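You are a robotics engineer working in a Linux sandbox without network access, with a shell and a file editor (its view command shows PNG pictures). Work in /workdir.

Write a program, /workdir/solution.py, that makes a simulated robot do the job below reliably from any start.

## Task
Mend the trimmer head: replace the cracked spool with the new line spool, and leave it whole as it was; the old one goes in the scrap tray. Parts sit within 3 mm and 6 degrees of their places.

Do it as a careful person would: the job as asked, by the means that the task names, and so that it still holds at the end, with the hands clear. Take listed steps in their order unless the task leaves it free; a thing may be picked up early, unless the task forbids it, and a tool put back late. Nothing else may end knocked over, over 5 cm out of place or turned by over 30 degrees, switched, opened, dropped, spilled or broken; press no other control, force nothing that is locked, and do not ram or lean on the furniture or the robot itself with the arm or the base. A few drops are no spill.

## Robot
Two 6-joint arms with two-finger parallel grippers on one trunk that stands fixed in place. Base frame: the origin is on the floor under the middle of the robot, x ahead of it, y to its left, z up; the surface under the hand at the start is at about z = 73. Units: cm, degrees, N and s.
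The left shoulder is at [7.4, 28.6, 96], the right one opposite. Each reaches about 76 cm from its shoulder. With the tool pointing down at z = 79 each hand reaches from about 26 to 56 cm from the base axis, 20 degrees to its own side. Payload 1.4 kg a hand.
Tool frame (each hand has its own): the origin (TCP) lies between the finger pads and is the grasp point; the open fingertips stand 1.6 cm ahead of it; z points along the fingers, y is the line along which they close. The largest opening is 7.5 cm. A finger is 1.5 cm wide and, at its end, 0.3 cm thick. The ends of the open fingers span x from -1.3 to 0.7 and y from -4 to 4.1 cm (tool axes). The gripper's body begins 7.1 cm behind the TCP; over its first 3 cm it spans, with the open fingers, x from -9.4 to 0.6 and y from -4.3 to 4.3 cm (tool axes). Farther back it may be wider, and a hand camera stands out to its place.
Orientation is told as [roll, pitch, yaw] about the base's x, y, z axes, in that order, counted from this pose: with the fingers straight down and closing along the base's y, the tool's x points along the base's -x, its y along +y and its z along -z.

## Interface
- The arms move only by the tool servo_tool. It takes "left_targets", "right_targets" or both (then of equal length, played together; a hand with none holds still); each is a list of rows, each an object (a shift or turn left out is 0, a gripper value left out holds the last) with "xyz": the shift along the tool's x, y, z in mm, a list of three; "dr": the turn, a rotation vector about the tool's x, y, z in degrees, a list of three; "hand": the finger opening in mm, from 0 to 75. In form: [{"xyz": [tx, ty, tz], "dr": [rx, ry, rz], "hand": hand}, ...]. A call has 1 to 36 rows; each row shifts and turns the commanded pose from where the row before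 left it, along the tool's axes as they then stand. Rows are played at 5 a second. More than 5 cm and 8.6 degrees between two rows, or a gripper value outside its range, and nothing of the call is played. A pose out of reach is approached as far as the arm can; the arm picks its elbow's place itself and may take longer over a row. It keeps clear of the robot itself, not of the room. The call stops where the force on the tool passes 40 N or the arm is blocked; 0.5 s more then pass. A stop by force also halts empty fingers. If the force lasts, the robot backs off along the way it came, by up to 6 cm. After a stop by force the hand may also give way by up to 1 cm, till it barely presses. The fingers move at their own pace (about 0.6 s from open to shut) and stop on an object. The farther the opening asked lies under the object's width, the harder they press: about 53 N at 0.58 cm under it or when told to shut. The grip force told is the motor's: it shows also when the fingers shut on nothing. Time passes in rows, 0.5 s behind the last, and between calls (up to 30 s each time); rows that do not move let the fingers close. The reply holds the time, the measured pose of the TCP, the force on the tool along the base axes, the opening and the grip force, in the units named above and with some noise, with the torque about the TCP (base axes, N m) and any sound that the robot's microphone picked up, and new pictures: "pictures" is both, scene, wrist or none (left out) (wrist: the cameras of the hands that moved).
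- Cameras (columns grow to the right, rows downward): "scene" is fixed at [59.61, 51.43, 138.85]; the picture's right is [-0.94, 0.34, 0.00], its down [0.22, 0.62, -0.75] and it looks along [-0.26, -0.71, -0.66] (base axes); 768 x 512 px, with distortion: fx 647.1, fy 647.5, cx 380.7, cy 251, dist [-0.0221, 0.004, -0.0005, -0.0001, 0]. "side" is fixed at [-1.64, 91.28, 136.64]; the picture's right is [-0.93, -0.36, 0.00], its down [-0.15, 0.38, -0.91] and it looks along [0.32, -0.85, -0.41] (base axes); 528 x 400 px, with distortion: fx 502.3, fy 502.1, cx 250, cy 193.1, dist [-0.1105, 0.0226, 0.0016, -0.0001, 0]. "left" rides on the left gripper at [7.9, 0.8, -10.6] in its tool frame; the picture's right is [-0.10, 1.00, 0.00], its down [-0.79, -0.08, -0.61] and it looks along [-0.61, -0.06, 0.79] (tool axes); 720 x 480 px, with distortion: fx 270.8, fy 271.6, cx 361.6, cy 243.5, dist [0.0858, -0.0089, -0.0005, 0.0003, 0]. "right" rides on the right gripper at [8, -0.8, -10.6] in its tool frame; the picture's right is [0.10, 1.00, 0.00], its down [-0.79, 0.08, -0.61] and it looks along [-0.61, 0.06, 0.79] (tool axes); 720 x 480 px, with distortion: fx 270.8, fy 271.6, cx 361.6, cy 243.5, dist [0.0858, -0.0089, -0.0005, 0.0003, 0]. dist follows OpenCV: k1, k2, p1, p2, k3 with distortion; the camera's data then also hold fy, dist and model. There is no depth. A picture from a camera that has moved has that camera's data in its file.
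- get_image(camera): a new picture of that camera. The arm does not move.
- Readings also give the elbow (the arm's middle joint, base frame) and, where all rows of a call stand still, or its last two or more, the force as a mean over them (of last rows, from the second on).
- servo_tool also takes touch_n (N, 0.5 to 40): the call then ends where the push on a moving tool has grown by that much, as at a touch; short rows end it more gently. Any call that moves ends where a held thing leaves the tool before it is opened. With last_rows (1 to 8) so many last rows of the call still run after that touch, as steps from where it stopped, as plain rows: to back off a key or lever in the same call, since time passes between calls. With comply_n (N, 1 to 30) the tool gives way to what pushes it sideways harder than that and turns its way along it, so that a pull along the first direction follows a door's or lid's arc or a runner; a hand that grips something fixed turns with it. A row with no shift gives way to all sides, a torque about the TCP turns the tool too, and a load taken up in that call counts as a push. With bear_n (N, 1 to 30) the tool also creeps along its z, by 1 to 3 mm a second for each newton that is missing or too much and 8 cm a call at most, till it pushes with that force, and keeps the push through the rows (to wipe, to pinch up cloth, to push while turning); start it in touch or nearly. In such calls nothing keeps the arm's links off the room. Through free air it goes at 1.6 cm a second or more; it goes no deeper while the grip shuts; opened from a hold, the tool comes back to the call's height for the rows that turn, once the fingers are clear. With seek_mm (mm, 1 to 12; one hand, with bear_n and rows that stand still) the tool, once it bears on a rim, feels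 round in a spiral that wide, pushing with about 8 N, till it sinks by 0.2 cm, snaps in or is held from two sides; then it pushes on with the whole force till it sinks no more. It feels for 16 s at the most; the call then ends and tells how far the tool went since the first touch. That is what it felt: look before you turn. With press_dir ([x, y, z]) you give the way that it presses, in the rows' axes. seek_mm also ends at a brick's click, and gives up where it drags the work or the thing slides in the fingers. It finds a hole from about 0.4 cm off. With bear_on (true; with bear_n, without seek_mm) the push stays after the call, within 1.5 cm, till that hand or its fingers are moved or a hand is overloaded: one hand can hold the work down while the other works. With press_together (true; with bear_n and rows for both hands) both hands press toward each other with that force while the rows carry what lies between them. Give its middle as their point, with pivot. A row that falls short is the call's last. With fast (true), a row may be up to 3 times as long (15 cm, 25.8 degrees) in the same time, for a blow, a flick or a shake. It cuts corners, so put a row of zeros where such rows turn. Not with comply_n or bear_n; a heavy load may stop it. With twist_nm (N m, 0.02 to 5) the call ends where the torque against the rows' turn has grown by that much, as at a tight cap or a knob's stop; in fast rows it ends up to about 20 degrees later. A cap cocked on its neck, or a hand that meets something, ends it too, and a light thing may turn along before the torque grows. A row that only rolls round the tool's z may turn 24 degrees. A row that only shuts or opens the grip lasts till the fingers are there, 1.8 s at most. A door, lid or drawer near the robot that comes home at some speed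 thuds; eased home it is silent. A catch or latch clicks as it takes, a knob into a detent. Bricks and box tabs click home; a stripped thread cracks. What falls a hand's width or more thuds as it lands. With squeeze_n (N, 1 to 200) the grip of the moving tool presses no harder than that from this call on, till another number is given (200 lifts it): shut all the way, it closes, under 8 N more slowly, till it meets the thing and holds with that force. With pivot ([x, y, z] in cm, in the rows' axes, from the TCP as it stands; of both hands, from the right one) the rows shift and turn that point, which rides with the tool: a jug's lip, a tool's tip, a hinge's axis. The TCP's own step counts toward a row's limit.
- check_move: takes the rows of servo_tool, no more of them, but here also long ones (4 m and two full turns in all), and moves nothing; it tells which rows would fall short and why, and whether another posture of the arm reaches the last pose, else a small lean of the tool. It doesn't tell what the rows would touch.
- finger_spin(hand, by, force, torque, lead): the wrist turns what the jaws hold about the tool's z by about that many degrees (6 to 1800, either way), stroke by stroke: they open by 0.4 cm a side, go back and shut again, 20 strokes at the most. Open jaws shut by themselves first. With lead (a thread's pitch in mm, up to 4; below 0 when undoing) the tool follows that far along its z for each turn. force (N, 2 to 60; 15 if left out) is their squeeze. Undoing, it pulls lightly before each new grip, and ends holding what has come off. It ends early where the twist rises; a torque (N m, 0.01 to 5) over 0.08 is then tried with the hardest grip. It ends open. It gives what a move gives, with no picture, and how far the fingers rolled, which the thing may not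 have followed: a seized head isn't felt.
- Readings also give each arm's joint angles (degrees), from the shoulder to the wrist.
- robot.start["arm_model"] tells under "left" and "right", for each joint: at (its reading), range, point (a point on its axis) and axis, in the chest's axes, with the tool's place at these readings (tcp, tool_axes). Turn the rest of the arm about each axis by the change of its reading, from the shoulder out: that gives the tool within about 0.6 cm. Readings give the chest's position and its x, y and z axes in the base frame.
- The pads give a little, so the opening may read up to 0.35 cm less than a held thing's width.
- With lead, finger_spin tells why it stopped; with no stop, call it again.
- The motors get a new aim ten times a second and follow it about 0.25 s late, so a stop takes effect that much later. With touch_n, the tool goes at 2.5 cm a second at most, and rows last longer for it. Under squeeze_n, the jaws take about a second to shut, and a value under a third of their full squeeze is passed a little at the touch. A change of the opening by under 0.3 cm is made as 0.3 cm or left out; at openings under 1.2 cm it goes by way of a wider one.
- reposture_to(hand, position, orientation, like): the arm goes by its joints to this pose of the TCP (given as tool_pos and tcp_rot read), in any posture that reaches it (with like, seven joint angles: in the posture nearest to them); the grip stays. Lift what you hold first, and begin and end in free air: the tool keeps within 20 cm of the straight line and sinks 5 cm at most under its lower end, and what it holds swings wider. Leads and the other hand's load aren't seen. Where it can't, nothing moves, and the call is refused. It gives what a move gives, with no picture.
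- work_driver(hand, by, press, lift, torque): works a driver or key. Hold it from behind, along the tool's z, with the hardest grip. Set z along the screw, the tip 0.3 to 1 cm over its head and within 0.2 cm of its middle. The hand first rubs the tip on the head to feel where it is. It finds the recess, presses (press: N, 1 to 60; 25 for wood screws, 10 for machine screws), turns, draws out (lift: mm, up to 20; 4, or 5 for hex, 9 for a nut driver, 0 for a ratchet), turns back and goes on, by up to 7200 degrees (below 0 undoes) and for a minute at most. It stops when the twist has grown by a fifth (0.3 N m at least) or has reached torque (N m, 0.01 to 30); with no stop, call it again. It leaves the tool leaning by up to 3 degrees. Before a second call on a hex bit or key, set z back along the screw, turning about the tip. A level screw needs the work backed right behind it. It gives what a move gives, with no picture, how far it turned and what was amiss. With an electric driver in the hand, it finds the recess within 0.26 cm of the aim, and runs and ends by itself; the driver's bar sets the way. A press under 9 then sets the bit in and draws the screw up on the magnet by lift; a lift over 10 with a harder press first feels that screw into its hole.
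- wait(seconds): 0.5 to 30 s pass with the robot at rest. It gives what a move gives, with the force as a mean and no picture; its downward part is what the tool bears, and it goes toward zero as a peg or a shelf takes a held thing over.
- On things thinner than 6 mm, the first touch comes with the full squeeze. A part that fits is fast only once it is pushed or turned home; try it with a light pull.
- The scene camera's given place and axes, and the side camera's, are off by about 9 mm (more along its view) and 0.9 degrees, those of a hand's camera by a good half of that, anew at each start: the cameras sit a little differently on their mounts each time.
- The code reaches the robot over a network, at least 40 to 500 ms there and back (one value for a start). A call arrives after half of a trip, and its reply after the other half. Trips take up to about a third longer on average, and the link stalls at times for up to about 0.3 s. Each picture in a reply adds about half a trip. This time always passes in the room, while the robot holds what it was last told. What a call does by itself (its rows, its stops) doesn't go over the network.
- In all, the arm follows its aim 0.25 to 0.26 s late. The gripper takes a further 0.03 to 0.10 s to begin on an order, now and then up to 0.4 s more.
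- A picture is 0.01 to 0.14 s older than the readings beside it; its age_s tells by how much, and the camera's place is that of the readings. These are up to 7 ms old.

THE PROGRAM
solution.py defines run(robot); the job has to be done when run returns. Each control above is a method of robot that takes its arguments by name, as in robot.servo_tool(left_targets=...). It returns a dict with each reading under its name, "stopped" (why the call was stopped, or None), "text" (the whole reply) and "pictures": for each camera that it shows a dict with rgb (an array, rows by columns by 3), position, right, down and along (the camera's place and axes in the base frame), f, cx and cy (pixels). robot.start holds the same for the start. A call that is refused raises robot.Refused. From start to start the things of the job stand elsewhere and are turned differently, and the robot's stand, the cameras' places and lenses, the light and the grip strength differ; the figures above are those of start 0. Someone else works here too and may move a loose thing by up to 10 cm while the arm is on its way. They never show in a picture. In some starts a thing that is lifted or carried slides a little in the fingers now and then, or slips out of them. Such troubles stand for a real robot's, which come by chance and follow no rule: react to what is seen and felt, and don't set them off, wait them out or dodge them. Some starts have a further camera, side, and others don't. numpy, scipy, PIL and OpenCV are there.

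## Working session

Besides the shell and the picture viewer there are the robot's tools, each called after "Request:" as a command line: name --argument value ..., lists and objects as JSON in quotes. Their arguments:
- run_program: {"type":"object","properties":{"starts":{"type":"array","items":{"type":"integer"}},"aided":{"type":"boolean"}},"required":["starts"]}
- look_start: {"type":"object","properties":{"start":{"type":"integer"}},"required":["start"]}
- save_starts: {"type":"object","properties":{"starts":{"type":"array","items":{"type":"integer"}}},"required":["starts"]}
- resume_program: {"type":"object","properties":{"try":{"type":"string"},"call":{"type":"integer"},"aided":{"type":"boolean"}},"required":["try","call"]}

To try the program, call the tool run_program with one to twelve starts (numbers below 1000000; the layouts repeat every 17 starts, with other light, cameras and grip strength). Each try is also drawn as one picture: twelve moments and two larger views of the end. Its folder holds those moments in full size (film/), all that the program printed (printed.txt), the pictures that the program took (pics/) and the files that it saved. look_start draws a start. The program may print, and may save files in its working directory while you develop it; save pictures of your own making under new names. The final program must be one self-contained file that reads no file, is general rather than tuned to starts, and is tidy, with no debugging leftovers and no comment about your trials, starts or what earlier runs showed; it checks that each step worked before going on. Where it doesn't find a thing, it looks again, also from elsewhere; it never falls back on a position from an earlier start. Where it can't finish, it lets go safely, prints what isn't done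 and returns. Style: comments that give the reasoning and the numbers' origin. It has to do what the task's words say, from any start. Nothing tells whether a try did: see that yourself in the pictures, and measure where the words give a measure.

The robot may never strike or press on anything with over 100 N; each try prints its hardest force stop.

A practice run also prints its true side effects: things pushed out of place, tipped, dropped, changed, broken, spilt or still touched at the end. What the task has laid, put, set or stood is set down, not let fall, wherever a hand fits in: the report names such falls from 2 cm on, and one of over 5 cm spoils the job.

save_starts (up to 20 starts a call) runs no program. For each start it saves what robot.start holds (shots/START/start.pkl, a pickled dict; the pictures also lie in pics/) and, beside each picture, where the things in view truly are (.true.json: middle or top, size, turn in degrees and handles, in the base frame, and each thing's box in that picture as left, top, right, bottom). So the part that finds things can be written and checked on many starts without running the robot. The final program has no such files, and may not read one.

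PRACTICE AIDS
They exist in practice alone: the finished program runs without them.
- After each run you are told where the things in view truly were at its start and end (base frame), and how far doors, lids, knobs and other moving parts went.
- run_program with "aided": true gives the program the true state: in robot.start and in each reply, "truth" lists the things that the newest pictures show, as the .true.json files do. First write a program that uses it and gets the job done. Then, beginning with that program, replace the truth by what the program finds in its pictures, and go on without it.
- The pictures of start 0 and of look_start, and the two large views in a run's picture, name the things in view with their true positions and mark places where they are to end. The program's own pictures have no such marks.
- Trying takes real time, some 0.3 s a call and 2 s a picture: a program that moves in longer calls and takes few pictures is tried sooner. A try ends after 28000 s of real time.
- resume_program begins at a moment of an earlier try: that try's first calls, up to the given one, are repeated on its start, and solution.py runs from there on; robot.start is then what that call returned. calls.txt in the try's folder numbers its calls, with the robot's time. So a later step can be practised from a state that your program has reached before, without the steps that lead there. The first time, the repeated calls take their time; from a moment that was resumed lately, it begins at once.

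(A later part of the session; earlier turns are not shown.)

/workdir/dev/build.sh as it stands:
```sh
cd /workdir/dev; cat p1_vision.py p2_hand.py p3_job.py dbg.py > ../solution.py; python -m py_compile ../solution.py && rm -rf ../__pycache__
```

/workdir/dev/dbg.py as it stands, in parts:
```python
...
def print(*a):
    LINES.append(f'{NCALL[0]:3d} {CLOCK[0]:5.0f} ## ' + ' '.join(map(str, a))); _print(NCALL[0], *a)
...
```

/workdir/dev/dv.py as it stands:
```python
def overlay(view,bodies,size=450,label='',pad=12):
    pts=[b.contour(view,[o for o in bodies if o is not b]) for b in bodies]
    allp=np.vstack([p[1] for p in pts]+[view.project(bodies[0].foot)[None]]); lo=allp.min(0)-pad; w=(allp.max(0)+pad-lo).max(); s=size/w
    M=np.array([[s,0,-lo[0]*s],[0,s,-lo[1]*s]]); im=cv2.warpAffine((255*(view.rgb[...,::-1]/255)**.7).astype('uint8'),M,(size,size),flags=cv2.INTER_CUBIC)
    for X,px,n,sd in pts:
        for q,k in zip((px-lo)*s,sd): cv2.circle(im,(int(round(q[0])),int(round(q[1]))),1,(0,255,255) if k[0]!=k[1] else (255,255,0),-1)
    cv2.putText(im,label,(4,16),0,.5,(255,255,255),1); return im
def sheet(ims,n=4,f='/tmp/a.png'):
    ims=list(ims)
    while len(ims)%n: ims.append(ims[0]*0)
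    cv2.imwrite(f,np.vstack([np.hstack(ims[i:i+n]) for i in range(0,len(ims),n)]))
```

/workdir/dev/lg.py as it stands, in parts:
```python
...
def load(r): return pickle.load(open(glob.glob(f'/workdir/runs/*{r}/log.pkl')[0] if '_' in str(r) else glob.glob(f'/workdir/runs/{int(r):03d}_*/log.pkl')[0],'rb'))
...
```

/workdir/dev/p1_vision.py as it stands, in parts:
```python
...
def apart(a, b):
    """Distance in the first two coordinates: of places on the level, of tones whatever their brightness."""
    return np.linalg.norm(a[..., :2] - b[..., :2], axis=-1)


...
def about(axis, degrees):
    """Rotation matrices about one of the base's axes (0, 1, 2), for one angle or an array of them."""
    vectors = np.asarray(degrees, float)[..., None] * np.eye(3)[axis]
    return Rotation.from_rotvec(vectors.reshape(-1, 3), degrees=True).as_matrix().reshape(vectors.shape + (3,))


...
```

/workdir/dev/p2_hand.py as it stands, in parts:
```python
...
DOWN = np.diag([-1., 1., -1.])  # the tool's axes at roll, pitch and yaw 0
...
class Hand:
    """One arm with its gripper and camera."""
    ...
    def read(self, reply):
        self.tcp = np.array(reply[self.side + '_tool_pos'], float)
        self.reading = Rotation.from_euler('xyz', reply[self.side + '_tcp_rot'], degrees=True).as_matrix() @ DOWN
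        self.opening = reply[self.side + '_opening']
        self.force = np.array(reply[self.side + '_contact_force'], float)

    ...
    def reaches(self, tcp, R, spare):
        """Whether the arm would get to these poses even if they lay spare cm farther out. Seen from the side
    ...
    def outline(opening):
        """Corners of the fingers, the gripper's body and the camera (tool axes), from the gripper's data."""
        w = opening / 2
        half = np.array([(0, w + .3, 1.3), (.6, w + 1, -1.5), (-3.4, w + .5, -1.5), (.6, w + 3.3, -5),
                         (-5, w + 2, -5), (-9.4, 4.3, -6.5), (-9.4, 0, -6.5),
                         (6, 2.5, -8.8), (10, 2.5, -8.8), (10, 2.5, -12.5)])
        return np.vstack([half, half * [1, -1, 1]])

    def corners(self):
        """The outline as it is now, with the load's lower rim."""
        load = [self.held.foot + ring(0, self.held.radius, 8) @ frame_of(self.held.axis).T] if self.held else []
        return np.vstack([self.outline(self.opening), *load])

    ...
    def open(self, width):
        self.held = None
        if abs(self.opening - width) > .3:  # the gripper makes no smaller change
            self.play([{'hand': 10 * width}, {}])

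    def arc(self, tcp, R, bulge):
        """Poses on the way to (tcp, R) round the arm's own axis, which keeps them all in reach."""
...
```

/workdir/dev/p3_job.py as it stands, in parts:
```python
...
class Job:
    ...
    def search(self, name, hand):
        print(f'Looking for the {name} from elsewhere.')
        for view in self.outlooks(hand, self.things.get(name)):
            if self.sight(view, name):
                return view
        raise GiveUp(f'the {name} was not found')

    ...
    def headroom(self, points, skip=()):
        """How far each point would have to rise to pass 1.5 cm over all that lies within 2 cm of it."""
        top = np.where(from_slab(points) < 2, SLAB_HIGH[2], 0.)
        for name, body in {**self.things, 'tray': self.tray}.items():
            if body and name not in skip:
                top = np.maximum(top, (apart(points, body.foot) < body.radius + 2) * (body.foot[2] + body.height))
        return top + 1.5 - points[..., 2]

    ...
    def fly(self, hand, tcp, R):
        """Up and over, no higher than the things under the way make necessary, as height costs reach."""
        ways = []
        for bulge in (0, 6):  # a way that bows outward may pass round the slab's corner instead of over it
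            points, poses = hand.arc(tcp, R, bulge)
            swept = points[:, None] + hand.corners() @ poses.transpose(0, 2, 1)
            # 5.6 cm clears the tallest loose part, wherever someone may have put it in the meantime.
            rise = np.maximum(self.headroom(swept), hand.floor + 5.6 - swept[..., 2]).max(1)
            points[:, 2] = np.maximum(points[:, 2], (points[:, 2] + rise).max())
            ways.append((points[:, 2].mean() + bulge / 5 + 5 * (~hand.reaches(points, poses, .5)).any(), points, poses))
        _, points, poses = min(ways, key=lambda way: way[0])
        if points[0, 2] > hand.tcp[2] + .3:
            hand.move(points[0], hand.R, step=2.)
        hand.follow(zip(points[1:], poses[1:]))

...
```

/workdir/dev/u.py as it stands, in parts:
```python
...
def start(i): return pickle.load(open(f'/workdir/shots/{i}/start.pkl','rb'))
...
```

View /workdir/runs/036_start300/film.png

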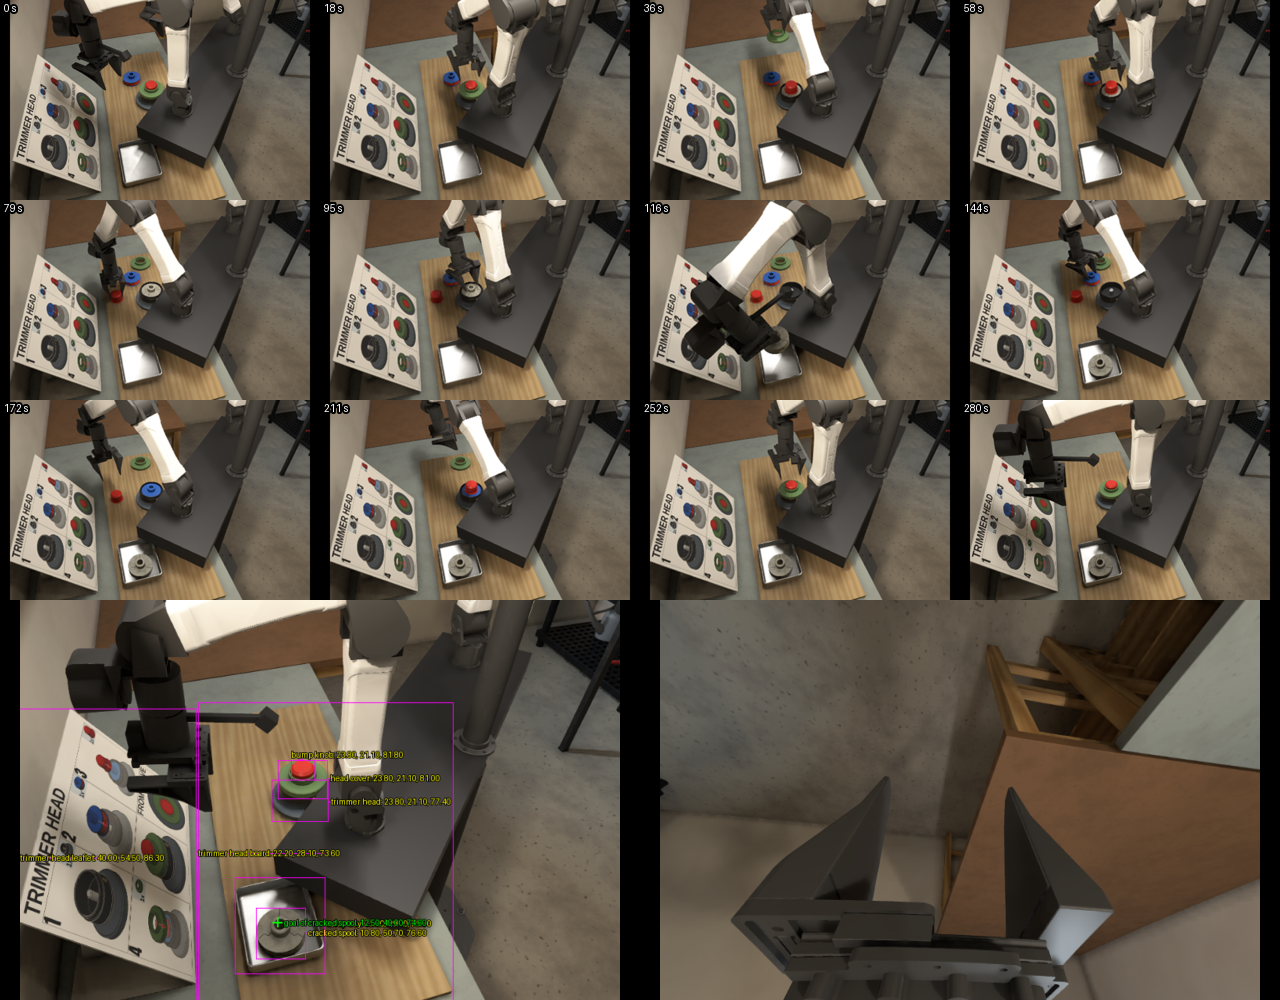

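```bash
cd /workdir/runs/036_start300; python - <<'E'
import cv2,glob,numpy as np
fs=sorted(glob.glob('film/*.png')); a=cv2.imread(fs[0],0); print(a.shape)
h,w=a.shape; y0,y1,x0,x1=int(.72*h),int(.92*h),int(.13*w),int(.28*w)
for f in fs:
    b=cv2.imread(f,0); r=cv2.matchTemplate(b[y0-15:y1+15,x0-15:x1+15],a[y0:y1,x0:x1],cv2.TM_CCOEFF_NORMED); _,m,_,l=cv2.minMaxLoc(r); print(f,round(m,2),l)
E
python - <<'E'
import sys; sys.argv=['x']
exec(open('/workdir/dev/lg.py').read().split("if __name__")[0])
L=load('036_start300')
for e in L:
    if e[0]=='call' and 18<=e[1]<=56:
        o=e[3]; h='left' if 'left_targets' in e[2] else 'right'; print(e[1],o['clock'],h,o[h+'_tool_pos'],o[h+'_tcp_rot'],o[h+'_contact_force'],o[h+'_elbow'])
E
```

```text
(400, 640)
film/00_0s.png 1.0 (15, 15)
film/01_18s.png 0.99 (15, 15)
film/02_36s.png 0.99 (15, 15)
film/03_58s.png 0.99 (15, 15)
film/04_79s.png 0.99 (15, 15)
film/05_95s.png 0.99 (15, 15)
film/06_116s.png 0.82 (15, 15)
film/07_144s.png 0.99 (8, 15)
film/08_172s.png 0.99 (8, 15)
film/09_211s.png 0.99 (8, 15)
film/10_252s.png 0.99 (8, 15)
film/11_280s.png 0.97 (8, 15)
18 29.5 left [23.38, 20.46, 85.58] [-0.7, -7.3, -40.1] [0.2, -0.6, -1.7] [5.21, 30.42, 122.19]
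19 30.6 left [23.37, 20.47, 88.1] [-0.7, -7.3, -40.1] [0.4, 0.9, -1.4] [4.1, 31.1, 122.08]
21 32.7 left [23.38, 20.48, 92.67] [-0.7, -7.3, -40.0] [-0.8, 1.3, -1.7] [2.79, 31.81, 121.8]
22 35.7 left [41.14, 2.1, 92.89] [-1.4, -7.3, -39.9] [-3.9, 2.9, -1.8] [22.71, 16.99, 114.18]
24 37.1 left [41.0, 2.0, 92.38] [-1.4, -5.3, -39.9] [-4.9, 3.6, -1.5] [23.29, 16.41, 113.2]
25 40.2 left [40.88, 2.02, 81.91] [-1.0, -5.0, -39.7] [-0.1, 0.0, 1.0] [23.7, 15.99, 112.49]
26 44.9 left [40.87, 2.03, 77.41] [-1.0, -4.8, -39.7] [1.1, -1.2, 0.5] [24.51, 15.29, 111.1]
27 46.2 left [40.86, 2.06, 77.37] [-0.8, -4.8, -39.8] [1.2, -1.1, -0.5] [24.51, 15.29, 111.1]
28 48.5 left [40.8, 2.0, 80.14] [-0.8, -4.8, -39.9] [-0.7, -0.6, -1.2] [24.01, 15.71, 111.97]
29 49.7 left [40.79, 1.99, 83.51] [-0.8, -4.9, -39.9] [2.7, -1.1, -1.1] [23.41, 16.09, 112.9]
31 51.6 left [40.82, 1.9, 86.34] [-0.8, -4.9, -40.0] [-0.6, 1.5, -0.3] [23.22, 16.3, 113.2]
32 54.7 left [23.79, 20.04, 88.53] [-0.7, 1.3, -39.6] [1.8, -1.8, 0.2] [7.79, 28.9, 122.4]
34 56.2 left [23.25, 20.65, 87.64] [-0.4, 2.7, -39.8] [-2.7, 0.3, -0.7] [8.0, 28.8, 122.38]
35 57.7 left [23.42, 20.57, 85.33] [-0.5, 3.0, -40.0] [-0.2, -0.6, 1.0] [9.38, 28.02, 122.3]
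37 59.6 left [23.42, 20.63, 84.19] [-0.5, 3.1, -40.0] [-0.7, -1.0, 1.5] [9.99, 27.69, 122.29]
38 60.8 left [23.39, 20.6, 83.2] [-0.5, 3.1, -40.1] [-0.7, -0.3, 1.0] [10.49, 27.3, 122.21]
39 62.3 left [23.28, 20.67, 82.29] [-0.5, 3.1, -40.1] [-0.1, 1.0, 0.8] [11.0, 27.01, 122.08]
40 65.0 left [23.33, 20.72, 82.26] [-0.4, 3.0, -40.3] [0.5, 0.0, 0.1] [11.0, 27.01, 122.08]
41 67.3 left [23.43, 20.71, 85.09] [-0.4, 2.9, -40.2] [-0.3, -0.3, -1.1] [9.4, 27.99, 122.3]
42 68.2 left [23.39, 20.76, 85.31] [-0.4, 3.0, -40.2] [-0.5, -0.5, -2.1] [9.3, 28.1, 122.31]
44 70.8 left [37.12, 27.98, 85.64] [0.4, 2.6, -40.1] [-1.9, 0.6, -0.6] [18.6, 28.01, 120.1]
46 72.2 left [36.94, 27.97, 85.2] [1.2, 3.6, -40.8] [-1.0, 0.4, 0.1] [18.8, 27.8, 120.0]
47 74.0 left [37.1, 28.1, 81.18] [1.4, 3.1, -40.2] [0.0, -0.8, 0.7] [20.49, 27.6, 119.11]
48 79.0 left [37.06, 28.07, 76.48] [1.4, 3.2, -40.2] [0.0, 0.1, 1.1] [23.01, 27.17, 117.6]
49 80.3 left [37.0, 28.15, 76.49] [1.4, 3.2, -40.1] [1.1, 0.0, -0.2] [23.0, 27.29, 117.59]
50 82.6 left [36.9, 28.15, 79.26] [1.4, 3.2, -40.1] [0.6, -0.6, -1.4] [21.41, 27.5, 118.6]
51 83.9 left [36.94, 28.1, 83.14] [1.4, 3.3, -40.2] [1.1, -0.3, -1.2] [19.5, 27.83, 119.69]
53 85.5 left [36.94, 28.13, 84.16] [1.4, 3.3, -40.1] [-1.0, -0.6, -1.6] [19.11, 27.9, 119.9]
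54 87.8 left [25.23, 20.06, 87.31] [-1.2, 13.0, -20.4] [0.7, 0.1, -0.9] [14.09, 26.28, 121.49]
55 89.2 left [25.13, 20.03, 87.39] [-1.4, 13.2, -20.4] [2.7, -0.4, -0.9] [14.09, 26.28, 121.49]
```

```bash
cd /workdir/runs/036_start300; python - <<'E'
import sys; sys.argv=['x']
exec(open('/workdir/dev/lg.py').read().split("if __name__")[0])
L=load('036_start300')
for e in L:
    if e[0]=='call' and 66<=e[1]<=84:
        o=e[3]; h='left' if 'left_targets' in e[2] else 'right'; print(e[1],o['clock'],h,o[h+'_tool_pos'],o[h+'_tcp_rot'],o[h+'_contact_force'],o[h+'_elbow'],len(e[2][h+'_targets']))
E
cp film/06_116s.png /tmp/a.png; python - <<'E'
import json,glob
for f in glob.glob('/workdir/shots/11/pics/*scene*true*')+glob.glob('/workdir/shots/11/*scene*true*'):
    for t in json.load(open(f)): 
        if 'leaf' in t['name'] or 'board' in t['name']: print(t)
E
```

```text
68 105.1 left [23.63, 20.55, 93.76] [-0.8, 13.2, -20.1] [-0.1, 0.0, -1.3] [10.7, 27.79, 122.2] 5
69 108.0 left [21.79, 42.13, 93.66] [0.1, 14.7, 10.3] [2.7, 1.6, 0.4] [10.52, 32.51, 122.21] 11
71 113.0 left [12.06, 53.42, 93.96] [0.0, 15.6, 69.6] [-0.1, 0.4, -0.4] [8.81, 39.8, 121.09] 15
73 115.9 left [11.02, 51.62, 93.5] [-0.2, 15.3, 70.6] [1.0, 2.0, -0.3] [8.11, 38.01, 121.6] 4
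74 119.0 left [11.0, 51.75, 83.0] [-0.2, 14.3, 70.2] [-0.3, -0.3, 0.8] [9.09, 41.9, 120.31] 12
75 123.8 left [10.93, 51.7, 78.64] [-0.1, 14.6, 70.3] [0.6, 1.3, -0.3] [9.78, 44.51, 119.01] 29
76 125.0 left [11.0, 51.55, 78.63] [-0.2, 14.6, 70.1] [0.5, 3.4, -0.3] [9.78, 44.51, 119.01] 2
77 127.3 left [10.99, 51.66, 81.52] [-0.1, 14.3, 70.2] [0.0, 2.2, -0.5] [9.32, 42.6, 120.01] 8
78 128.4 left [11.0, 51.7, 83.25] [-0.2, 14.3, 70.2] [0.4, 1.8, -1.8] [9.11, 41.71, 120.4] 2
80 135.9 left [41.0, 15.64, 88.46] [-1.4, 6.8, -0.6] [-4.2, 0.5, 0.2] [24.5, 23.71, 115.7] 27
82 137.5 left [37.76, 14.53, 87.35] [-0.4, 8.5, -0.3] [2.9, -1.6, -0.5] [22.79, 23.3, 116.89] 3
83 139.8 left [38.02, 14.49, 81.45] [-0.5, 7.7, 0.1] [-1.5, 0.3, 0.8] [24.31, 22.72, 115.6] 8Traceback (most recent call last):
  File "<stdin>", line 4, in <module>
TypeError: string indices must be integers, not 'str'
```

View /tmp/a.png

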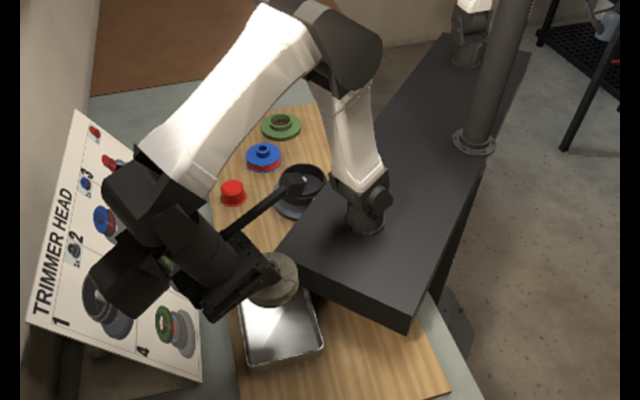

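```bash
cd /workdir/dev; cat plan_sim.py; python - <<'E'
import json,glob,numpy as np
for s in range(17):
    T={}
    for f in glob.glob(f'/workdir/shots/{s}/**/*true*',recursive=True):
        d=json.load(open(f)); d=d if isinstance(d,list) else next(v for v in d.values() if isinstance(v,list))
        for t in d: T[t['name']]=t
    b,l=T.get('trimmer head board'),T.get('trimmer head leaflet')
    if s==0: print(b,l)
E
```

```text
# planning-only simulation on random layouts: perfect sight, kinematic arms that stop at their reach
import os; os.environ['OMP_NUM_THREADS']='1'
import pickle,sys,numpy as np,collections,traceback
from multiprocessing import Pool
G={}; exec(''.join(open(f).read() for f in ('p1_vision.py','p2_hand.py','p3_job.py')),G); globals().update({k:v for k,v in G.items() if k[0]!='_'})
np.set_printoptions(precision=1,suppress=True,linewidth=190)
ST=pickle.load(open('/workdir/shots/0/start.pkl','rb')); OUT=[]; TR=[]
G['trace']=lambda *a,**k: TR.append((a[0],k)); G['print']=lambda *a: OUT.append(' '.join(map(str,a)))
class Rb:
    start=ST
    class Refused(Exception): pass
W={}
CAM={}
for s in ('left','right'):
    h=Hand(Rb,s); p=ST['pictures'][s]; CAM[s]=((np.array(p['position'])-h.tcp)@h.R,np.array([p['right'],p['down'],p['along']])@h.R)
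def view(h):
    p=dict(ST['pictures'][h.side]); p['rgb']=BLANK; v=View(p,h); v.pos=h.tcp+h.R@CAM[h.side][0]; v.axes=CAM[h.side][1]@h.R.T; v.hide_fingers(h.tcp,h.R,h.opening); return v
BLANK=np.zeros((480,720,3),np.float32); Hand.view=view
def colour_at(v,P):
    q=(P-W['c'])@W['R']; wood=(abs(q[...,0])<16)&(abs(q[...,1])<40)
    rays=unit(P-v.pos); rim=v.pos+rays*((77-v.pos[2])/np.minimum(rays[...,2:],-1e-3))
    for X in (P,rim):
        t=abs((X-W['tray'])@W['R']); wood&=~((t[...,0]<6.25)&(t[...,1]<7.5))
    return np.where(v.shows(v.project(P),P),np.where(wood,WOOD,GREY),HIDDEN)
View.colour_at=colour_at
def play(h,rows,**o):
    h.resting=False
    for r in rows:
        if 'hand' in r: h.opening=r['hand']/10 if r['hand'] else GRIPS[W['gripping']][1]
        h.tcp=h.tcp+h.reading@np.array(r.get('xyz',[0,0,0]))/10; h.reading=h.reading@Rotation.from_rotvec(r.get('dr',[0,0,0]),degrees=True).as_matrix()
        if not h.reaches(h.tcp,h.reading,0):
            d=next((k for k in np.arange(.5,6,.5) if h.reaches(h.tcp,h.reading,-k)),9); 
            if d>W['short'][0]: W['short']=(d,h.side,h.tcp.round(0),round(float(h.twist(h.tcp,h.reading))),W.get('gripping'))
        C=h.tcp+h.corners()@h.reading.T; W['slab']=min(W['slab'],np.where(C[:,2]<88,np.maximum(from_slab(C),83.5-C[:,2]),np.hypot(from_slab(C),C[:,2]-88)).min())
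        q=(C-W['leaf'])@W['R']; W['lf']=min(W['lf'],np.where((abs(q[:,1])<17)&(C[:,2]<99),-q[:,0]+(C[:,2]-86.3)*.27,99).min())
    return False
Hand.play=play
def detect(job,v,name):
    b=job.things.get(name) or W[name]
    if name in W.get('moved',{}): b=Body([name],W['moved'][name])
    iv=colour_match(v,b,job.others(v,name))[1]
    if v.hand and apart(v.hand.tcp,b.foot)<4 and iv<W['iv'][0]: W['iv']=(round(iv,2),name)
    if iv>(.15 if name in job.things else .5): return Body(b.names,b.foot)
Job.detect=detect
def find_tray(v,others):
    pts=W['tray']+np.array([(x,y,2.8) for x in (-6,0,6) for y in (-7,0,7)])@W['R'].T
    return float(in_sight(v,pts,others).mean())*1.15,W['tray'][:2],W['yaw']+90
G['find_tray']=find_tray
Job.fixed_views=lambda job: (View(ST['pictures'][c]) for c in ('scene',))
Job.check_load=lambda job,h: h.view()
_ap=Job.approach
def approach(job,name,goal): W['gripping']=name; W['seq'].append(name[:2]); h=_ap(job,name,goal); W['seq'][-1]+=h.side[0].upper(); return h
Job.approach=approach
def set_down(job,h,foot,turn): h.bring_foot(foot+4.5*UP,turn); h.bring_foot(foot,turn); job.let_go(h,turn)
Job.set_down=set_down
def lower(h,depth,force=6):
    if h.held: depth=min(depth,h.carried().foot[2]-74.2-SEAT[h.held.name])
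    h.shift(-depth); return False
Hand.lower=lower
def latch(job): h=job.approach('cover',None); job.withdraw(h); job.latched=True
Job.latch=latch
def one(seed):
    r=np.random.default_rng(seed); W.clear(); OUT.clear(); TR.clear()
    sh=np.array([[7.4,28.6],[7.4,-28.6]])
    while True:
        turn=r.choice([0,0,1,-1])*r.uniform(20,55); c=about(2,turn)@np.array([r.uniform(29,52),r.uniform(-14,8),0]); yaw=turn+r.uniform(-3,3); R=about(2,yaw); c[2]=74.2
        head=c+R@[r.uniform(-8,7),r.uniform(-7,5),0]; sp=c+R@[r.uniform(-9,10),r.uniform(-28,-12),0]; P=np.array([head,sp,c+R@[7.5,22,0]])
        if apart(sp,head)>15 and from_slab(P).min()>4.5 and apart(P[:,None],sh).min(1).max()<53 and apart(head,sh).min()<50: break
    W.update(c=c,R=R,yaw=yaw,tray=c+R@[7.5,22,0],leaf=c+R@[30.5,r.uniform(-10,7),0],short=(0,),slab=99,lf=99,iv=(1,),seq=[]); W['housing']=Body(AS_FOUND,head); W['new spool']=Body(['new spool'],sp)
    job=Job(Rb); res='ok'
    try: job.mend()
    except GiveUp as e: res=str(e)
    except Exception: res=traceback.format_exc()[-300:]
    sh=np.array([[7.4,28.6],[7.4,-28.6]]); near=lambda p:round(float(apart(sh,p).min()))
    return dict(seed=seed,res=res,turn=round(turn),head=head[:2].round(),sp=sp[:2].round(),tray=W['tray'][:2].round(),d=(near(head),near(sp),near(W['tray'])),slabd=[round(float(from_slab(p))) for p in (head,sp,W['tray'])],short=W['short'],slab=round(W['slab'],1),lf=round(W['lf'],1),iv=W['iv'],seq=' '.join(W['seq'][:12]),out=list(OUT))
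if __name__=='__main__':
    seeds=range(int(sys.argv[1]),int(sys.argv[2])) if len(sys.argv)==3 else list(map(int,sys.argv[1:]))
    with Pool(os.cpu_count()) as p: res=p.map(one,seeds,1)
    pickle.dump(res,open('/tmp/plan.pkl','wb'))
    print(collections.Counter(r['res'] for r in res))
    for r in res:
        if len(sys.argv)>3 or r['res']!='ok' or r['iv'][0]<.2 or len(r['seq'].split())>9 or r['short'][0]>1 or r['slab']<.5 or r['lf']<1: print(*[f'{v}' for k,v in r.items() if k not in('out',)],len(r['out']))
{'name': 'trimmer head board', 'centre': [41.5, -13.6, 73.6], 'size': [80.0, 32.0, 1.2], 'yaw': -89.0, 'tilt': 0, 'foot_top_z': [73.0, 74.2], 'box': [-28, 42, 585, 318]} None
```

```bash
cd /workdir/dev; cat > leaf.py <<'E'
import sys; ARG=sys.argv[1:]; sys.argv=['x']
exec(open('/workdir/dev/lg.py').read().split("if __name__")[0]); exec(open('/workdir/dev/p2_hand.py').read())
import json,re
LF={}; BD={}
for f in glob.glob('/workdir/shots/*/**/*true*',recursive=True):
    s=int(f.split('/')[3])%17
    d=json.load(open(f)); d=d if isinstance(d,list) else next(v for v in d.values() if isinstance(v,list))
    for t in d:
        if t['name']=='trimmer head leaflet': LF[s]=t
        if t['name']=='trimmer head board': BD[s]=t
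if not ARG:
    for s in sorted(BD):
        if s in LF: print(s,(np.subtract(LF[s]['centre'],BD[s]['centre']))@about(2,BD[s]['yaw']+90),LF[s]['yaw']-BD[s]['yaw'],LF[s]['size'])
        else: print(s,'none')
def clear(C,s):
    if s in LF: c,yaw=LF[s]['centre'],LF[s]['yaw']; w=21
    else: yaw=BD[s]['yaw']; c=BD[s]['centre']+about(2,yaw+90)@[30.5,0,12.7]; w=35
    q=(C-c)@about(2,yaw+90); face=-9.65+(C[:,2]-73)*.364
    return np.linalg.norm([np.maximum(abs(q[:,1])-w,0),np.maximum(C[:,2]-99.5,0)],axis=0).clip(0)*3+(face-q[:,0])
for r in ARG:
  for f in sorted(glob.glob(f'/workdir/runs/{r}*/log.pkl')):
    s=int(re.search(r'start(\d+)',f)[1])%17; L=pickle.load(open(f,'rb')); st={}; worst=(99,)
    for e in L:
        if e[0]!='call': continue
        h='left' if 'left_targets' in e[2] else 'right'
        if h in st:
            p,R=st[h]
            for row in e[2][h+'_targets']:
                p=p+R@np.array(row.get('xyz',[0,0,0]))/10; R=R@Rotation.from_rotvec(row.get('dr',[0,0,0]),degrees=True).as_matrix()
                c=clear(p+np.vstack([Hand.outline(7.5),[[-9.4,4.3,-10],[-9.4,-4.3,-10]]])@R.T,s).min()
                if c<worst[0]: worst=(round(c,1),e[1],h,p.round())
        for h in ('left','right'): st[h]=np.array(e[3][h+'_tool_pos']),Rotation.from_euler('xyz',e[3][h+'_tcp_rot'],degrees=True).as_matrix()@DOWN
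    if worst[0]<6: print(f[14:27],'layout',s,*worst)
E
python leaf.py; python leaf.py 020 021 025 026 030 031 033 034 036
```

```text
0 [28.65  8.1  12.7 ] -3.0 [42.0, 19.3, 26.5]
1 none
2 [31.1  0.4 12.7] -6.0 [42.0, 19.3, 26.5]
3 none
4 [30.37  4.26 12.7 ] 3.0 [42.0, 19.3, 26.5]
5 none
6 [32.41  2.67 12.7 ] 1.0 [42.0, 19.3, 26.5]
7 [31.17 -4.37 12.7 ] 5.0 [42.0, 19.3, 26.5]
8 [30.16 -3.27 12.7 ] 3.0 [42.0, 19.3, 26.5]
9 [30.39  6.33 12.7 ] 2.0 [42.0, 19.3, 26.5]
10 [31.6 -4.4 12.7] 3.0 [42.0, 19.3, 26.5]
11 [30.08  6.96 12.7 ] -2.0 [42.0, 19.3, 26.5]
12 [28.97  7.12 12.7 ] 1.0 [42.0, 19.3, 26.5]
13 none
14 [32.03 -9.86 12.7 ] -4.0 [42.0, 19.3, 26.5]
15 none
16 [30.2  6.4 12.7] 0.0 [42.0, 19.3, 26.5]
021_start113/ layout 11 2.2 210 left [27. 36. 76.]
025_start113/ layout 11 -1.7 80 left [30. 45. 85.]
025_start114/ layout 12 3.5 75 left [44. 18. 76.]
025_start215/ layout 11 -0.6 80 left [29. 46. 85.]
025_start28/l layout 11 -1.4 78 left [30. 45. 85.]
026_start130/ layout 11 -1.5 80 left [30. 45. 85.]
026_start131/ layout 12 3.7 94 left [43. 16. 76.]
030_start138/ layout 2 5.8 49 right [ 49. -28.  75.]
030_start147/ layout 11 -0.6 80 left [31. 45. 85.]
031_start148/ layout 12 3.3 25 right [ 43. -18.  75.]
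033_start164/ layout 11 -2.4 97 left [33. 43. 86.]
033_start165/ layout 12 4.3 89 left [44. 17. 76.]
033_start167/ layout 14 3.6 50 right [ 41. -20.  74.]
033_start181/ layout 11 -2.0 123 left [32. 43. 86.]
033_start198/ layout 11 -2.1 79 left [33. 43. 86.]
034_start170/ layout 0 5.2 25 right [ 49. -26.  75.]
034_start182/ layout 12 3.1 25 right [ 43. -18.  75.]
036_start300/ layout 11 -2.8 80 left [33. 44. 86.]
```

```bash
cd /workdir/dev; cp p3_job.py /tmp/p3_before.py; python - <<'E'
s=open('p3_job.py').read()
old=s[s.index("        for bulge in (0, 6):"):s.index("        _, points, poses = min(ways")]
new='''        for bulge in (-6, 0, 6):
            points, poses = hand.arc(tcp, R, bulge)
            swept = points[:, None] + hand.corners() @ poses.transpose(0, 2, 1)
            # 5.6 cm clears the tallest loose part, wherever someone may have put it in the meantime.
            rise = np.maximum(self.headroom(swept), hand.floor + 5.6 - swept[..., 2]).max(1)
            points[:, 2] = np.maximum(points[:, 2], (points[:, 2] + rise).max())
            # A way that bows outward may pass round the slab's corner instead of over it. But only the straight
            # line is sure to lie over the board, and the leaflet stands 5 cm beyond that.
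            stray = apart(points, np.linspace(points[0], points[-1], len(points))).max()
            cost = points[:, 2].mean() + (stray / 4) ** 2 + 15 * (~hand.reaches(points, poses, .5)).any()
            ways.append((cost, points, poses))
'''
open('p3_job.py','w').write(s.replace(old,new))
s=open('plan_sim.py').read()
s=s.replace("np.where((abs(q[:,1])<17)&(C[:,2]<99),-q[:,0]+(C[:,2]-86.3)*.27,99)","np.where((abs(q[:,1])<22)&(C[:,2]<100),-q[:,0]-9.65+(C[:,2]-73)*.364,99)").replace("C=h.tcp+h.corners()@h.reading.T;","C=h.tcp+h.corners()@h.reading.T;")
s=s.replace("'p3_job.py')","os.environ.get('P3','p3_job.py'))").replace("/tmp/plan.pkl'","/tmp/plan%s.pkl'%('_old' if 'P3' in os.environ else '')+''")
open('plan_sim.py','w').write(s)
E
nproc; time python plan_sim.py 0 120 | cut -c1-260; time P3=/tmp/p3_before.py python plan_sim.py 0 120 | cut -c1-260
```

```text
2
Counter({'ok': 120})
85 ok 37 [40. 20.] [53.  3.] [26. 43.] (33, 52, 23) [23, 36, 9] (0,) 2.3 0.6 (np.float64(0.48), 'housing') coL knL crL neL knL coL coL 1
Counter({'ok': 120})
22 ok -27 [ 35. -14.] [ 22. -41.] [45.  2.] (32, 19, 45) [19, 5, 28] (0,) 1.3 -2.0 (np.float64(0.21), 'housing') coR knR crR neR knR coR coR 0
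55 ok -37 [ 23. -26.] [ 24. -43.] [ 49. -11.] (16, 22, 45) [6, 8, 32] (0,) 1.2 0.9 (np.float64(0.32), 'housing') coR knR crR neR knR coR coR 0
76 ok 54 [23. 35.] [49. 30.] [12. 57.] (16, 42, 29) [6, 33, 13] (0,) 1.3 -0.8 (np.float64(0.26), 'housing') coL knL crL neL knL coL coL 2
85 ok 37 [40. 20.] [53.  3.] [26. 43.] (33, 52, 23) [23, 36, 9] (0,) 2.3 0.6 (np.float64(0.48), 'housing') coL knL crL neL knL coL coL 1
real	4m8.322s
user	7m51.286s
sys	0m9.346s

real	4m13.012s
user	7m59.348s
sys	0m9.598s
```

```bash
cd /workdir/dev; sh build.sh
```

```text
(no output)
```

Request:
run_program --starts '[317,334,351,321,338,355,328,345,318,335,320,337]'

```text
start 317: the program ran to its end; ended at 271 s after 181 calls; force stops 0; side effects: none; picture: runs/037_start317/film.png
truly, at the start (base frame, cm): trimmer head middle [23.7, 21.3, 77.4], turned -34.0 degrees; new line spool middle [38.0, 15.3, 76.2], turned -60.0 degrees; bump knob middle [23.8, 21.3, 81.8], turned -35.0 degrees; head cover middle [23.7, 21.3, 81.0], turned -34.0 degrees; scrap tray top [12.5, 49.0, 74.6], turned 134.0 degrees; trimmer head board middle [22.2, 28.1, 73.6], turned -46.0 degrees; trimmer head leaflet middle [39.0, 54.0, 86.3], turned -48.0 degrees; scrap tray middle [12.5, 49.0, 75.6], turned -46.0 degrees
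truly, at the end (base frame, cm): trimmer head middle [24.0, 21.1, 77.4], turned -34.0 degrees; new line spool middle [24.0, 21.1, 79.6], turned -60.0 degrees; bump knob middle [23.9, 21.0, 81.8], turned -35.0 degrees; head cover middle [24.0, 21.1, 81.0], turned -35.0 degrees; cracked spool middle [11.2, 50.6, 76.6], turned 55.0 degrees; scrap tray top [12.5, 49.0, 74.6], turned 134.0 degrees; trimmer head leaflet middle [39.0, 54.0, 86.3], turned -48.0 degrees; scrap tray middle [12.5, 49.0, 75.6], turned -46.0 degrees; trimmer head board middle [22.2, 28.1, 73.6], turned -46.0 degrees
70 Looking for the tray from elsewhere.
75 Setback: the tray was not beside the hand.
181 The head is mended and the old spool is in the tray.

start 334: the program ran to its end; ended at 422 s after 217 calls; force stops 0; side effects: none; picture: runs/037_start334/film.png
truly, at the start (base frame, cm): trimmer head middle [23.7, 21.3, 77.4], turned -34.0 degrees; new line spool middle [38.0, 15.3, 76.2], turned -60.0 degrees; bump knob middle [23.8, 21.3, 81.8], turned -35.0 degrees; head cover middle [23.7, 21.3, 81.0], turned -34.0 degrees; scrap tray top [12.5, 49.0, 74.6], turned 134.0 degrees; trimmer head leaflet middle [39.0, 54.0, 86.3], turned -48.0 degrees; trimmer head board middle [22.2, 28.1, 73.6], turned -46.0 degrees; scrap tray middle [12.5, 49.0, 75.6], turned -46.0 degrees
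truly, at the end (base frame, cm): trimmer head middle [23.8, 21.3, 77.4], turned -34.0 degrees; new line spool middle [23.7, 21.3, 79.6], turned -69.0 degrees; bump knob middle [23.7, 21.2, 81.8], turned -35.0 degrees; head cover middle [23.8, 21.3, 81.0], turned -44.0 degrees; cracked spool middle [12.0, 50.2, 76.6], turned -107.0 degrees; scrap tray top [12.5, 49.0, 74.6], turned 134.0 degrees; trimmer head leaflet middle [39.0, 54.0, 86.3], turned -48.0 degrees; scrap tray middle [12.5, 49.0, 75.6], turned -46.0 degrees; trimmer head board middle [22.2, 28.1, 73.6], turned -46.0 degrees
71 Looking for the tray from elsewhere.
75 Setback: the tray was not beside the hand.
117 Setback: the new spool was not where it had been.
217 The head is mended and the old spool is in the tray.

start 351: the program ran to its end; ended at 318 s after 175 calls; force stops 0; side effects: none; picture: runs/037_start351/film.png
truly, at the start (base frame, cm): trimmer head middle [23.7, 21.3, 77.4], turned -34.0 degrees; new line spool middle [38.0, 15.3, 76.2], turned -60.0 degrees; bump knob middle [23.8, 21.3, 81.8], turned -35.0 degrees; head cover middle [23.7, 21.3, 81.0], turned -34.0 degrees; scrap tray top [12.5, 49.0, 74.6], turned 134.0 degrees; trimmer head board middle [22.2, 28.1, 73.6], turned -46.0 degrees; trimmer head leaflet middle [39.0, 54.0, 86.3], turned -48.0 degrees; scrap tray middle [12.5, 49.0, 75.6], turned -46.0 degrees
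truly, at the end (base frame, cm): trimmer head middle [23.7, 21.3, 77.4], turned -34.0 degrees; new line spool middle [23.7, 21.2, 79.6], turned -71.0 degrees; bump knob middle [23.7, 21.2, 81.8], turned -35.0 degrees; head cover middle [23.7, 21.3, 81.0], turned -35.0 degrees; cracked spool middle [11.8, 50.5, 76.6], turned 54.0 degrees; scrap tray top [12.5, 49.0, 74.6], turned 134.0 degrees; trimmer head leaflet middle [39.0, 54.0, 86.3], turned -48.0 degrees; scrap tray middle [12.5, 49.0, 75.6], turned -46.0 degrees; trimmer head board middle [22.2, 28.1, 73.6], turned -46.0 degrees
175 The head is mended and the old spool is in the tray.

start 321: the program ran to its end; ended at 294 s after 179 calls; force stops 0; side effects: none; picture: runs/037_start321/film.png
truly, at the start (base frame, cm): trimmer head middle [45.8, 0.3, 77.4], turned -107.0 degrees; new line spool middle [57.9, -24.2, 76.2], turned -37.0 degrees; bump knob middle [45.8, 0.3, 81.8], turned -107.0 degrees; head cover middle [45.8, 0.3, 81.0], turned -107.0 degrees; scrap tray top [57.5, 25.4, 74.6], turned 92.0 degrees; trimmer head board middle [50.7, 3.2, 73.6], turned -88.0 degrees; scrap tray middle [57.5, 25.4, 75.6], turned -88.0 degrees
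truly, at the end (base frame, cm): trimmer head middle [45.8, 0.3, 77.4], turned -107.0 degrees; new line spool middle [45.8, 0.3, 79.6], turned -16.0 degrees; bump knob middle [45.9, 0.3, 81.8], turned -107.0 degrees; head cover middle [45.8, 0.3, 81.0], turned -107.0 degrees; cracked spool middle [57.1, 25.2, 76.6], turned -88.0 degrees; scrap tray top [57.5, 25.4, 74.6], turned 92.0 degrees
179 The head is mended and the old spool is in the tray.

start 338: the program ran to its end; ended at 314 s after 187 calls; force stops 0; side effects: none; picture: runs/037_start338/film.png
truly, at the start (base frame, cm): trimmer head middle [45.8, 0.3, 77.4], turned -107.0 degrees; new line spool middle [57.9, -24.2, 76.2], turned -37.0 degrees; bump knob middle [45.8, 0.3, 81.8], turned -107.0 degrees; head cover middle [45.8, 0.3, 81.0], turned -107.0 degrees; scrap tray top [57.5, 25.4, 74.6], turned 92.0 degrees; trimmer head board middle [50.7, 3.2, 73.6], turned -88.0 degrees; scrap tray middle [57.5, 25.4, 75.6], turned -88.0 degrees
truly, at the end (base frame, cm): trimmer head middle [45.8, 0.3, 77.4], turned -107.0 degrees; new line spool middle [45.8, 0.2, 79.6], turned -24.0 degrees; bump knob middle [45.9, 0.3, 81.8], turned -108.0 degrees; head cover middle [45.8, 0.3, 81.0], turned -107.0 degrees; cracked spool middle [57.3, 25.5, 76.6], turned -88.0 degrees; scrap tray top [57.5, 25.4, 74.6], turned 92.0 degrees
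87 Setback: the new spool was not where it had been.
187 The head is mended and the old spool is in the tray.

start 355: the program ran to its end; ended at 310 s after 180 calls; force stops 0; side effects: none; picture: runs/037_start355/film.png
truly, at the start (base frame, cm): trimmer head middle [45.8, 0.3, 77.4], turned -107.0 degrees; new line spool middle [57.9, -24.2, 76.2], turned -37.0 degrees; bump knob middle [45.8, 0.3, 81.8], turned -107.0 degrees; head cover middle [45.8, 0.3, 81.0], turned -107.0 degrees; scrap tray top [57.5, 25.4, 74.6], turned 92.0 degrees; trimmer head board middle [50.7, 3.2, 73.6], turned -88.0 degrees; scrap tray middle [57.5, 25.4, 75.6], turned -88.0 degrees
truly, at the end (base frame, cm): trimmer head middle [45.8, 0.3, 77.4], turned -107.0 degrees; new line spool middle [45.8, 0.3, 79.6], turned -16.0 degrees; bump knob middle [45.8, 0.3, 81.8], turned -107.0 degrees; head cover middle [45.8, 0.3, 81.0], turned -107.0 degrees; cracked spool middle [56.0, 25.3, 76.6], turned -87.0 degrees; scrap tray top [57.5, 25.4, 74.6], turned 92.0 degrees
180 The head is mended and the old spool is in the tray.

start 328: the program ran to its end; ended at 415 s after 211 calls; force stops 0; side effects: none; picture: runs/037_start328/film.png
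truly, at the start (base frame, cm): trimmer head middle [44.9, 0.2, 77.4], turned -113.0 degrees; new line spool middle [42.9, -24.6, 76.2], turned -166.0 degrees; bump knob middle [44.9, 0.2, 81.8], turned -113.0 degrees; head cover middle [44.9, 0.2, 81.0], turned -113.0 degrees; scrap tray top [57.9, 21.6, 74.6], turned 89.0 degrees; trimmer head board middle [49.9, -0.2, 73.6], turned -91.0 degrees; scrap tray middle [57.9, 21.6, 75.6], turned -91.0 degrees
truly, at the end (base frame, cm): trimmer head middle [44.9, 0.2, 77.4], turned -113.0 degrees; new line spool middle [44.9, 0.3, 79.6], turned -134.0 degrees; bump knob middle [44.9, 0.3, 81.8], turned -113.0 degrees; head cover middle [44.9, 0.2, 81.0], turned -114.0 degrees; cracked spool middle [57.4, 21.7, 76.6], turned -80.0 degrees; scrap tray top [57.9, 21.6, 74.6], turned 89.0 degrees
166 Setback: the cover was not where it had been.
211 The head is mended and the old spool is in the tray.

start 345: the program ran to its end; ended at 284 s after 179 calls; force stops 0; side effects: none; picture: runs/037_start345/film.png
truly, at the start (base frame, cm): trimmer head middle [44.9, 0.3, 77.4], turned -113.0 degrees; new line spool middle [42.9, -24.6, 76.2], turned -166.0 degrees; bump knob middle [44.9, 0.3, 81.8], turned -113.0 degrees; head cover middle [44.9, 0.3, 81.0], turned -113.0 degrees; scrap tray top [57.9, 21.7, 74.6], turned 89.0 degrees; trimmer head board middle [49.9, -0.2, 73.6], turned -91.0 degrees; scrap tray middle [57.9, 21.7, 75.6], turned -91.0 degrees
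truly, at the end (base frame, cm): trimmer head middle [44.9, 0.3, 77.4], turned -113.0 degrees; new line spool middle [44.9, 0.3, 79.6], turned -146.0 degrees; bump knob middle [45.0, 0.3, 81.8], turned -112.0 degrees; head cover middle [44.9, 0.3, 81.0], turned -113.0 degrees; cracked spool middle [57.7, 21.2, 76.6], turned -104.0 degrees; scrap tray top [57.9, 21.7, 74.6], turned 89.0 degrees
179 The head is mended and the old spool is in the tray.

start 318: the program ran to its end; ended at 269 s after 176 calls; force stops 0; side effects: none; picture: runs/037_start318/film.png
truly, at the start (base frame, cm): trimmer head middle [29.5, -6.5, 77.4], turned -117.0 degrees; new line spool middle [26.3, -31.5, 76.2], turned -179.0 degrees; bump knob middle [29.5, -6.5, 81.8], turned -117.0 degrees; head cover middle [29.5, -6.5, 81.0], turned -117.0 degrees; scrap tray top [43.2, 15.9, 74.6], turned 88.0 degrees; trimmer head board middle [34.9, -5.7, 73.6], turned -92.0 degrees; scrap tray middle [43.2, 15.9, 75.6], turned -92.0 degrees; trimmer head leaflet middle [64.1, 0.3, 86.3], turned -91.0 degrees
truly, at the end (base frame, cm): trimmer head middle [29.5, -6.5, 77.4], turned -117.0 degrees; new line spool middle [29.4, -6.5, 79.6], turned 171.0 degrees; bump knob middle [29.5, -6.6, 81.8], turned -116.0 degrees; head cover middle [29.5, -6.5, 81.0], turned -116.0 degrees; cracked spool middle [43.1, 16.0, 76.6], turned -87.0 degrees; scrap tray top [43.2, 15.9, 74.6], turned 88.0 degrees; scrap tray middle [43.2, 15.9, 75.6], turned -92.0 degrees
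176 The head is mended and the old spool is in the tray.

start 335: the program ran to its end; ended at 327 s after 184 calls; force stops 0; side effects: none; picture: runs/037_start335/film.png
truly, at the start (base frame, cm): trimmer head middle [29.5, -6.5, 77.4], turned -117.0 degrees; new line spool middle [26.3, -31.5, 76.2], turned -179.0 degrees; bump knob middle [29.5, -6.5, 81.8], turned -117.0 degrees; head cover middle [29.5, -6.5, 81.0], turned -117.0 degrees; scrap tray top [43.2, 15.9, 74.6], turned 88.0 degrees; trimmer head board middle [34.9, -5.7, 73.6], turned -92.0 degrees; scrap tray middle [43.2, 15.9, 75.6], turned -92.0 degrees; trimmer head leaflet middle [64.1, 0.3, 86.3], turned -91.0 degrees
truly, at the end (base frame, cm): trimmer head middle [29.5, -6.5, 77.4], turned -117.0 degrees; new line spool middle [29.5, -6.4, 79.6], turned 176.0 degrees; bump knob middle [29.6, -6.5, 81.8], turned -117.0 degrees; head cover middle [29.5, -6.5, 81.0], turned -116.0 degrees; cracked spool middle [43.4, 16.2, 76.6], turned -87.0 degrees; scrap tray top [43.2, 15.9, 74.6], turned 88.0 degrees; scrap tray middle [43.2, 15.9, 75.6], turned -92.0 degrees
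114 Setback: the knob was not where it had been.
184 The head is mended and the old spool is in the tray.

start 320: the program ran to its end; ended at 340 s after 181 calls; force stops 0; side effects: none; picture: runs/037_start320/film.png
truly, at the start (base frame, cm): trimmer head middle [34.3, -7.4, 77.4], turned -71.0 degrees; new line spool middle [35.2, -29.9, 76.2], turned 24.0 degrees; bump knob middle [34.3, -7.4, 81.8], turned -71.0 degrees; head cover middle [34.3, -7.4, 81.0], turned -71.0 degrees; scrap tray top [37.1, 17.0, 74.6], turned 91.0 degrees; scrap tray middle [37.1, 17.0, 75.6], turned -89.0 degrees; trimmer head board middle [30.1, -5.1, 73.6], turned -89.0 degrees; trimmer head leaflet middle [62.3, -14.4, 86.3], turned -93.0 degrees
truly, at the end (base frame, cm): trimmer head middle [34.3, -7.3, 77.4], turned -71.0 degrees; new line spool middle [34.3, -7.3, 79.6], turned 54.0 degrees; bump knob middle [34.3, -7.3, 81.8], turned -71.0 degrees; head cover middle [34.3, -7.3, 81.0], turned -71.0 degrees; cracked spool middle [36.8, 17.7, 76.6], turned -51.0 degrees; scrap tray top [37.1, 17.1, 74.6], turned 91.0 degrees; scrap tray middle [37.1, 17.1, 75.6], turned -89.0 degrees
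181 The head is mended and the old spool is in the tray.

start 337: the program ran to its end; ended at 308 s after 182 calls; force stops 0; side effects: none; picture: runs/037_start337/film.png
truly, at the start (base frame, cm): trimmer head middle [34.3, -7.4, 77.4], turned -71.0 degrees; new line spool middle [35.2, -29.9, 76.2], turned 24.0 degrees; bump knob middle [34.3, -7.4, 81.8], turned -71.0 degrees; head cover middle [34.3, -7.4, 81.0], turned -71.0 degrees; scrap tray top [37.1, 17.0, 74.6], turned 91.0 degrees; scrap tray middle [37.1, 17.0, 75.6], turned -89.0 degrees; trimmer head board middle [30.1, -5.1, 73.6], turned -89.0 degrees; trimmer head leaflet middle [62.3, -14.4, 86.3], turned -93.0 degrees
truly, at the end (base frame, cm): trimmer head middle [34.3, -7.4, 77.4], turned -71.0 degrees; new line spool middle [34.2, -7.3, 79.6], turned 54.0 degrees; bump knob middle [34.3, -7.3, 81.8], turned -71.0 degrees; head cover middle [34.3, -7.4, 81.0], turned -71.0 degrees; cracked spool middle [36.7, 17.0, 76.6], turned -81.0 degrees; scrap tray top [37.1, 17.0, 74.6], turned 91.0 degrees; scrap tray middle [37.1, 17.0, 75.6], turned -89.0 degrees
182 The head is mended and the old spool is in the tray.
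```

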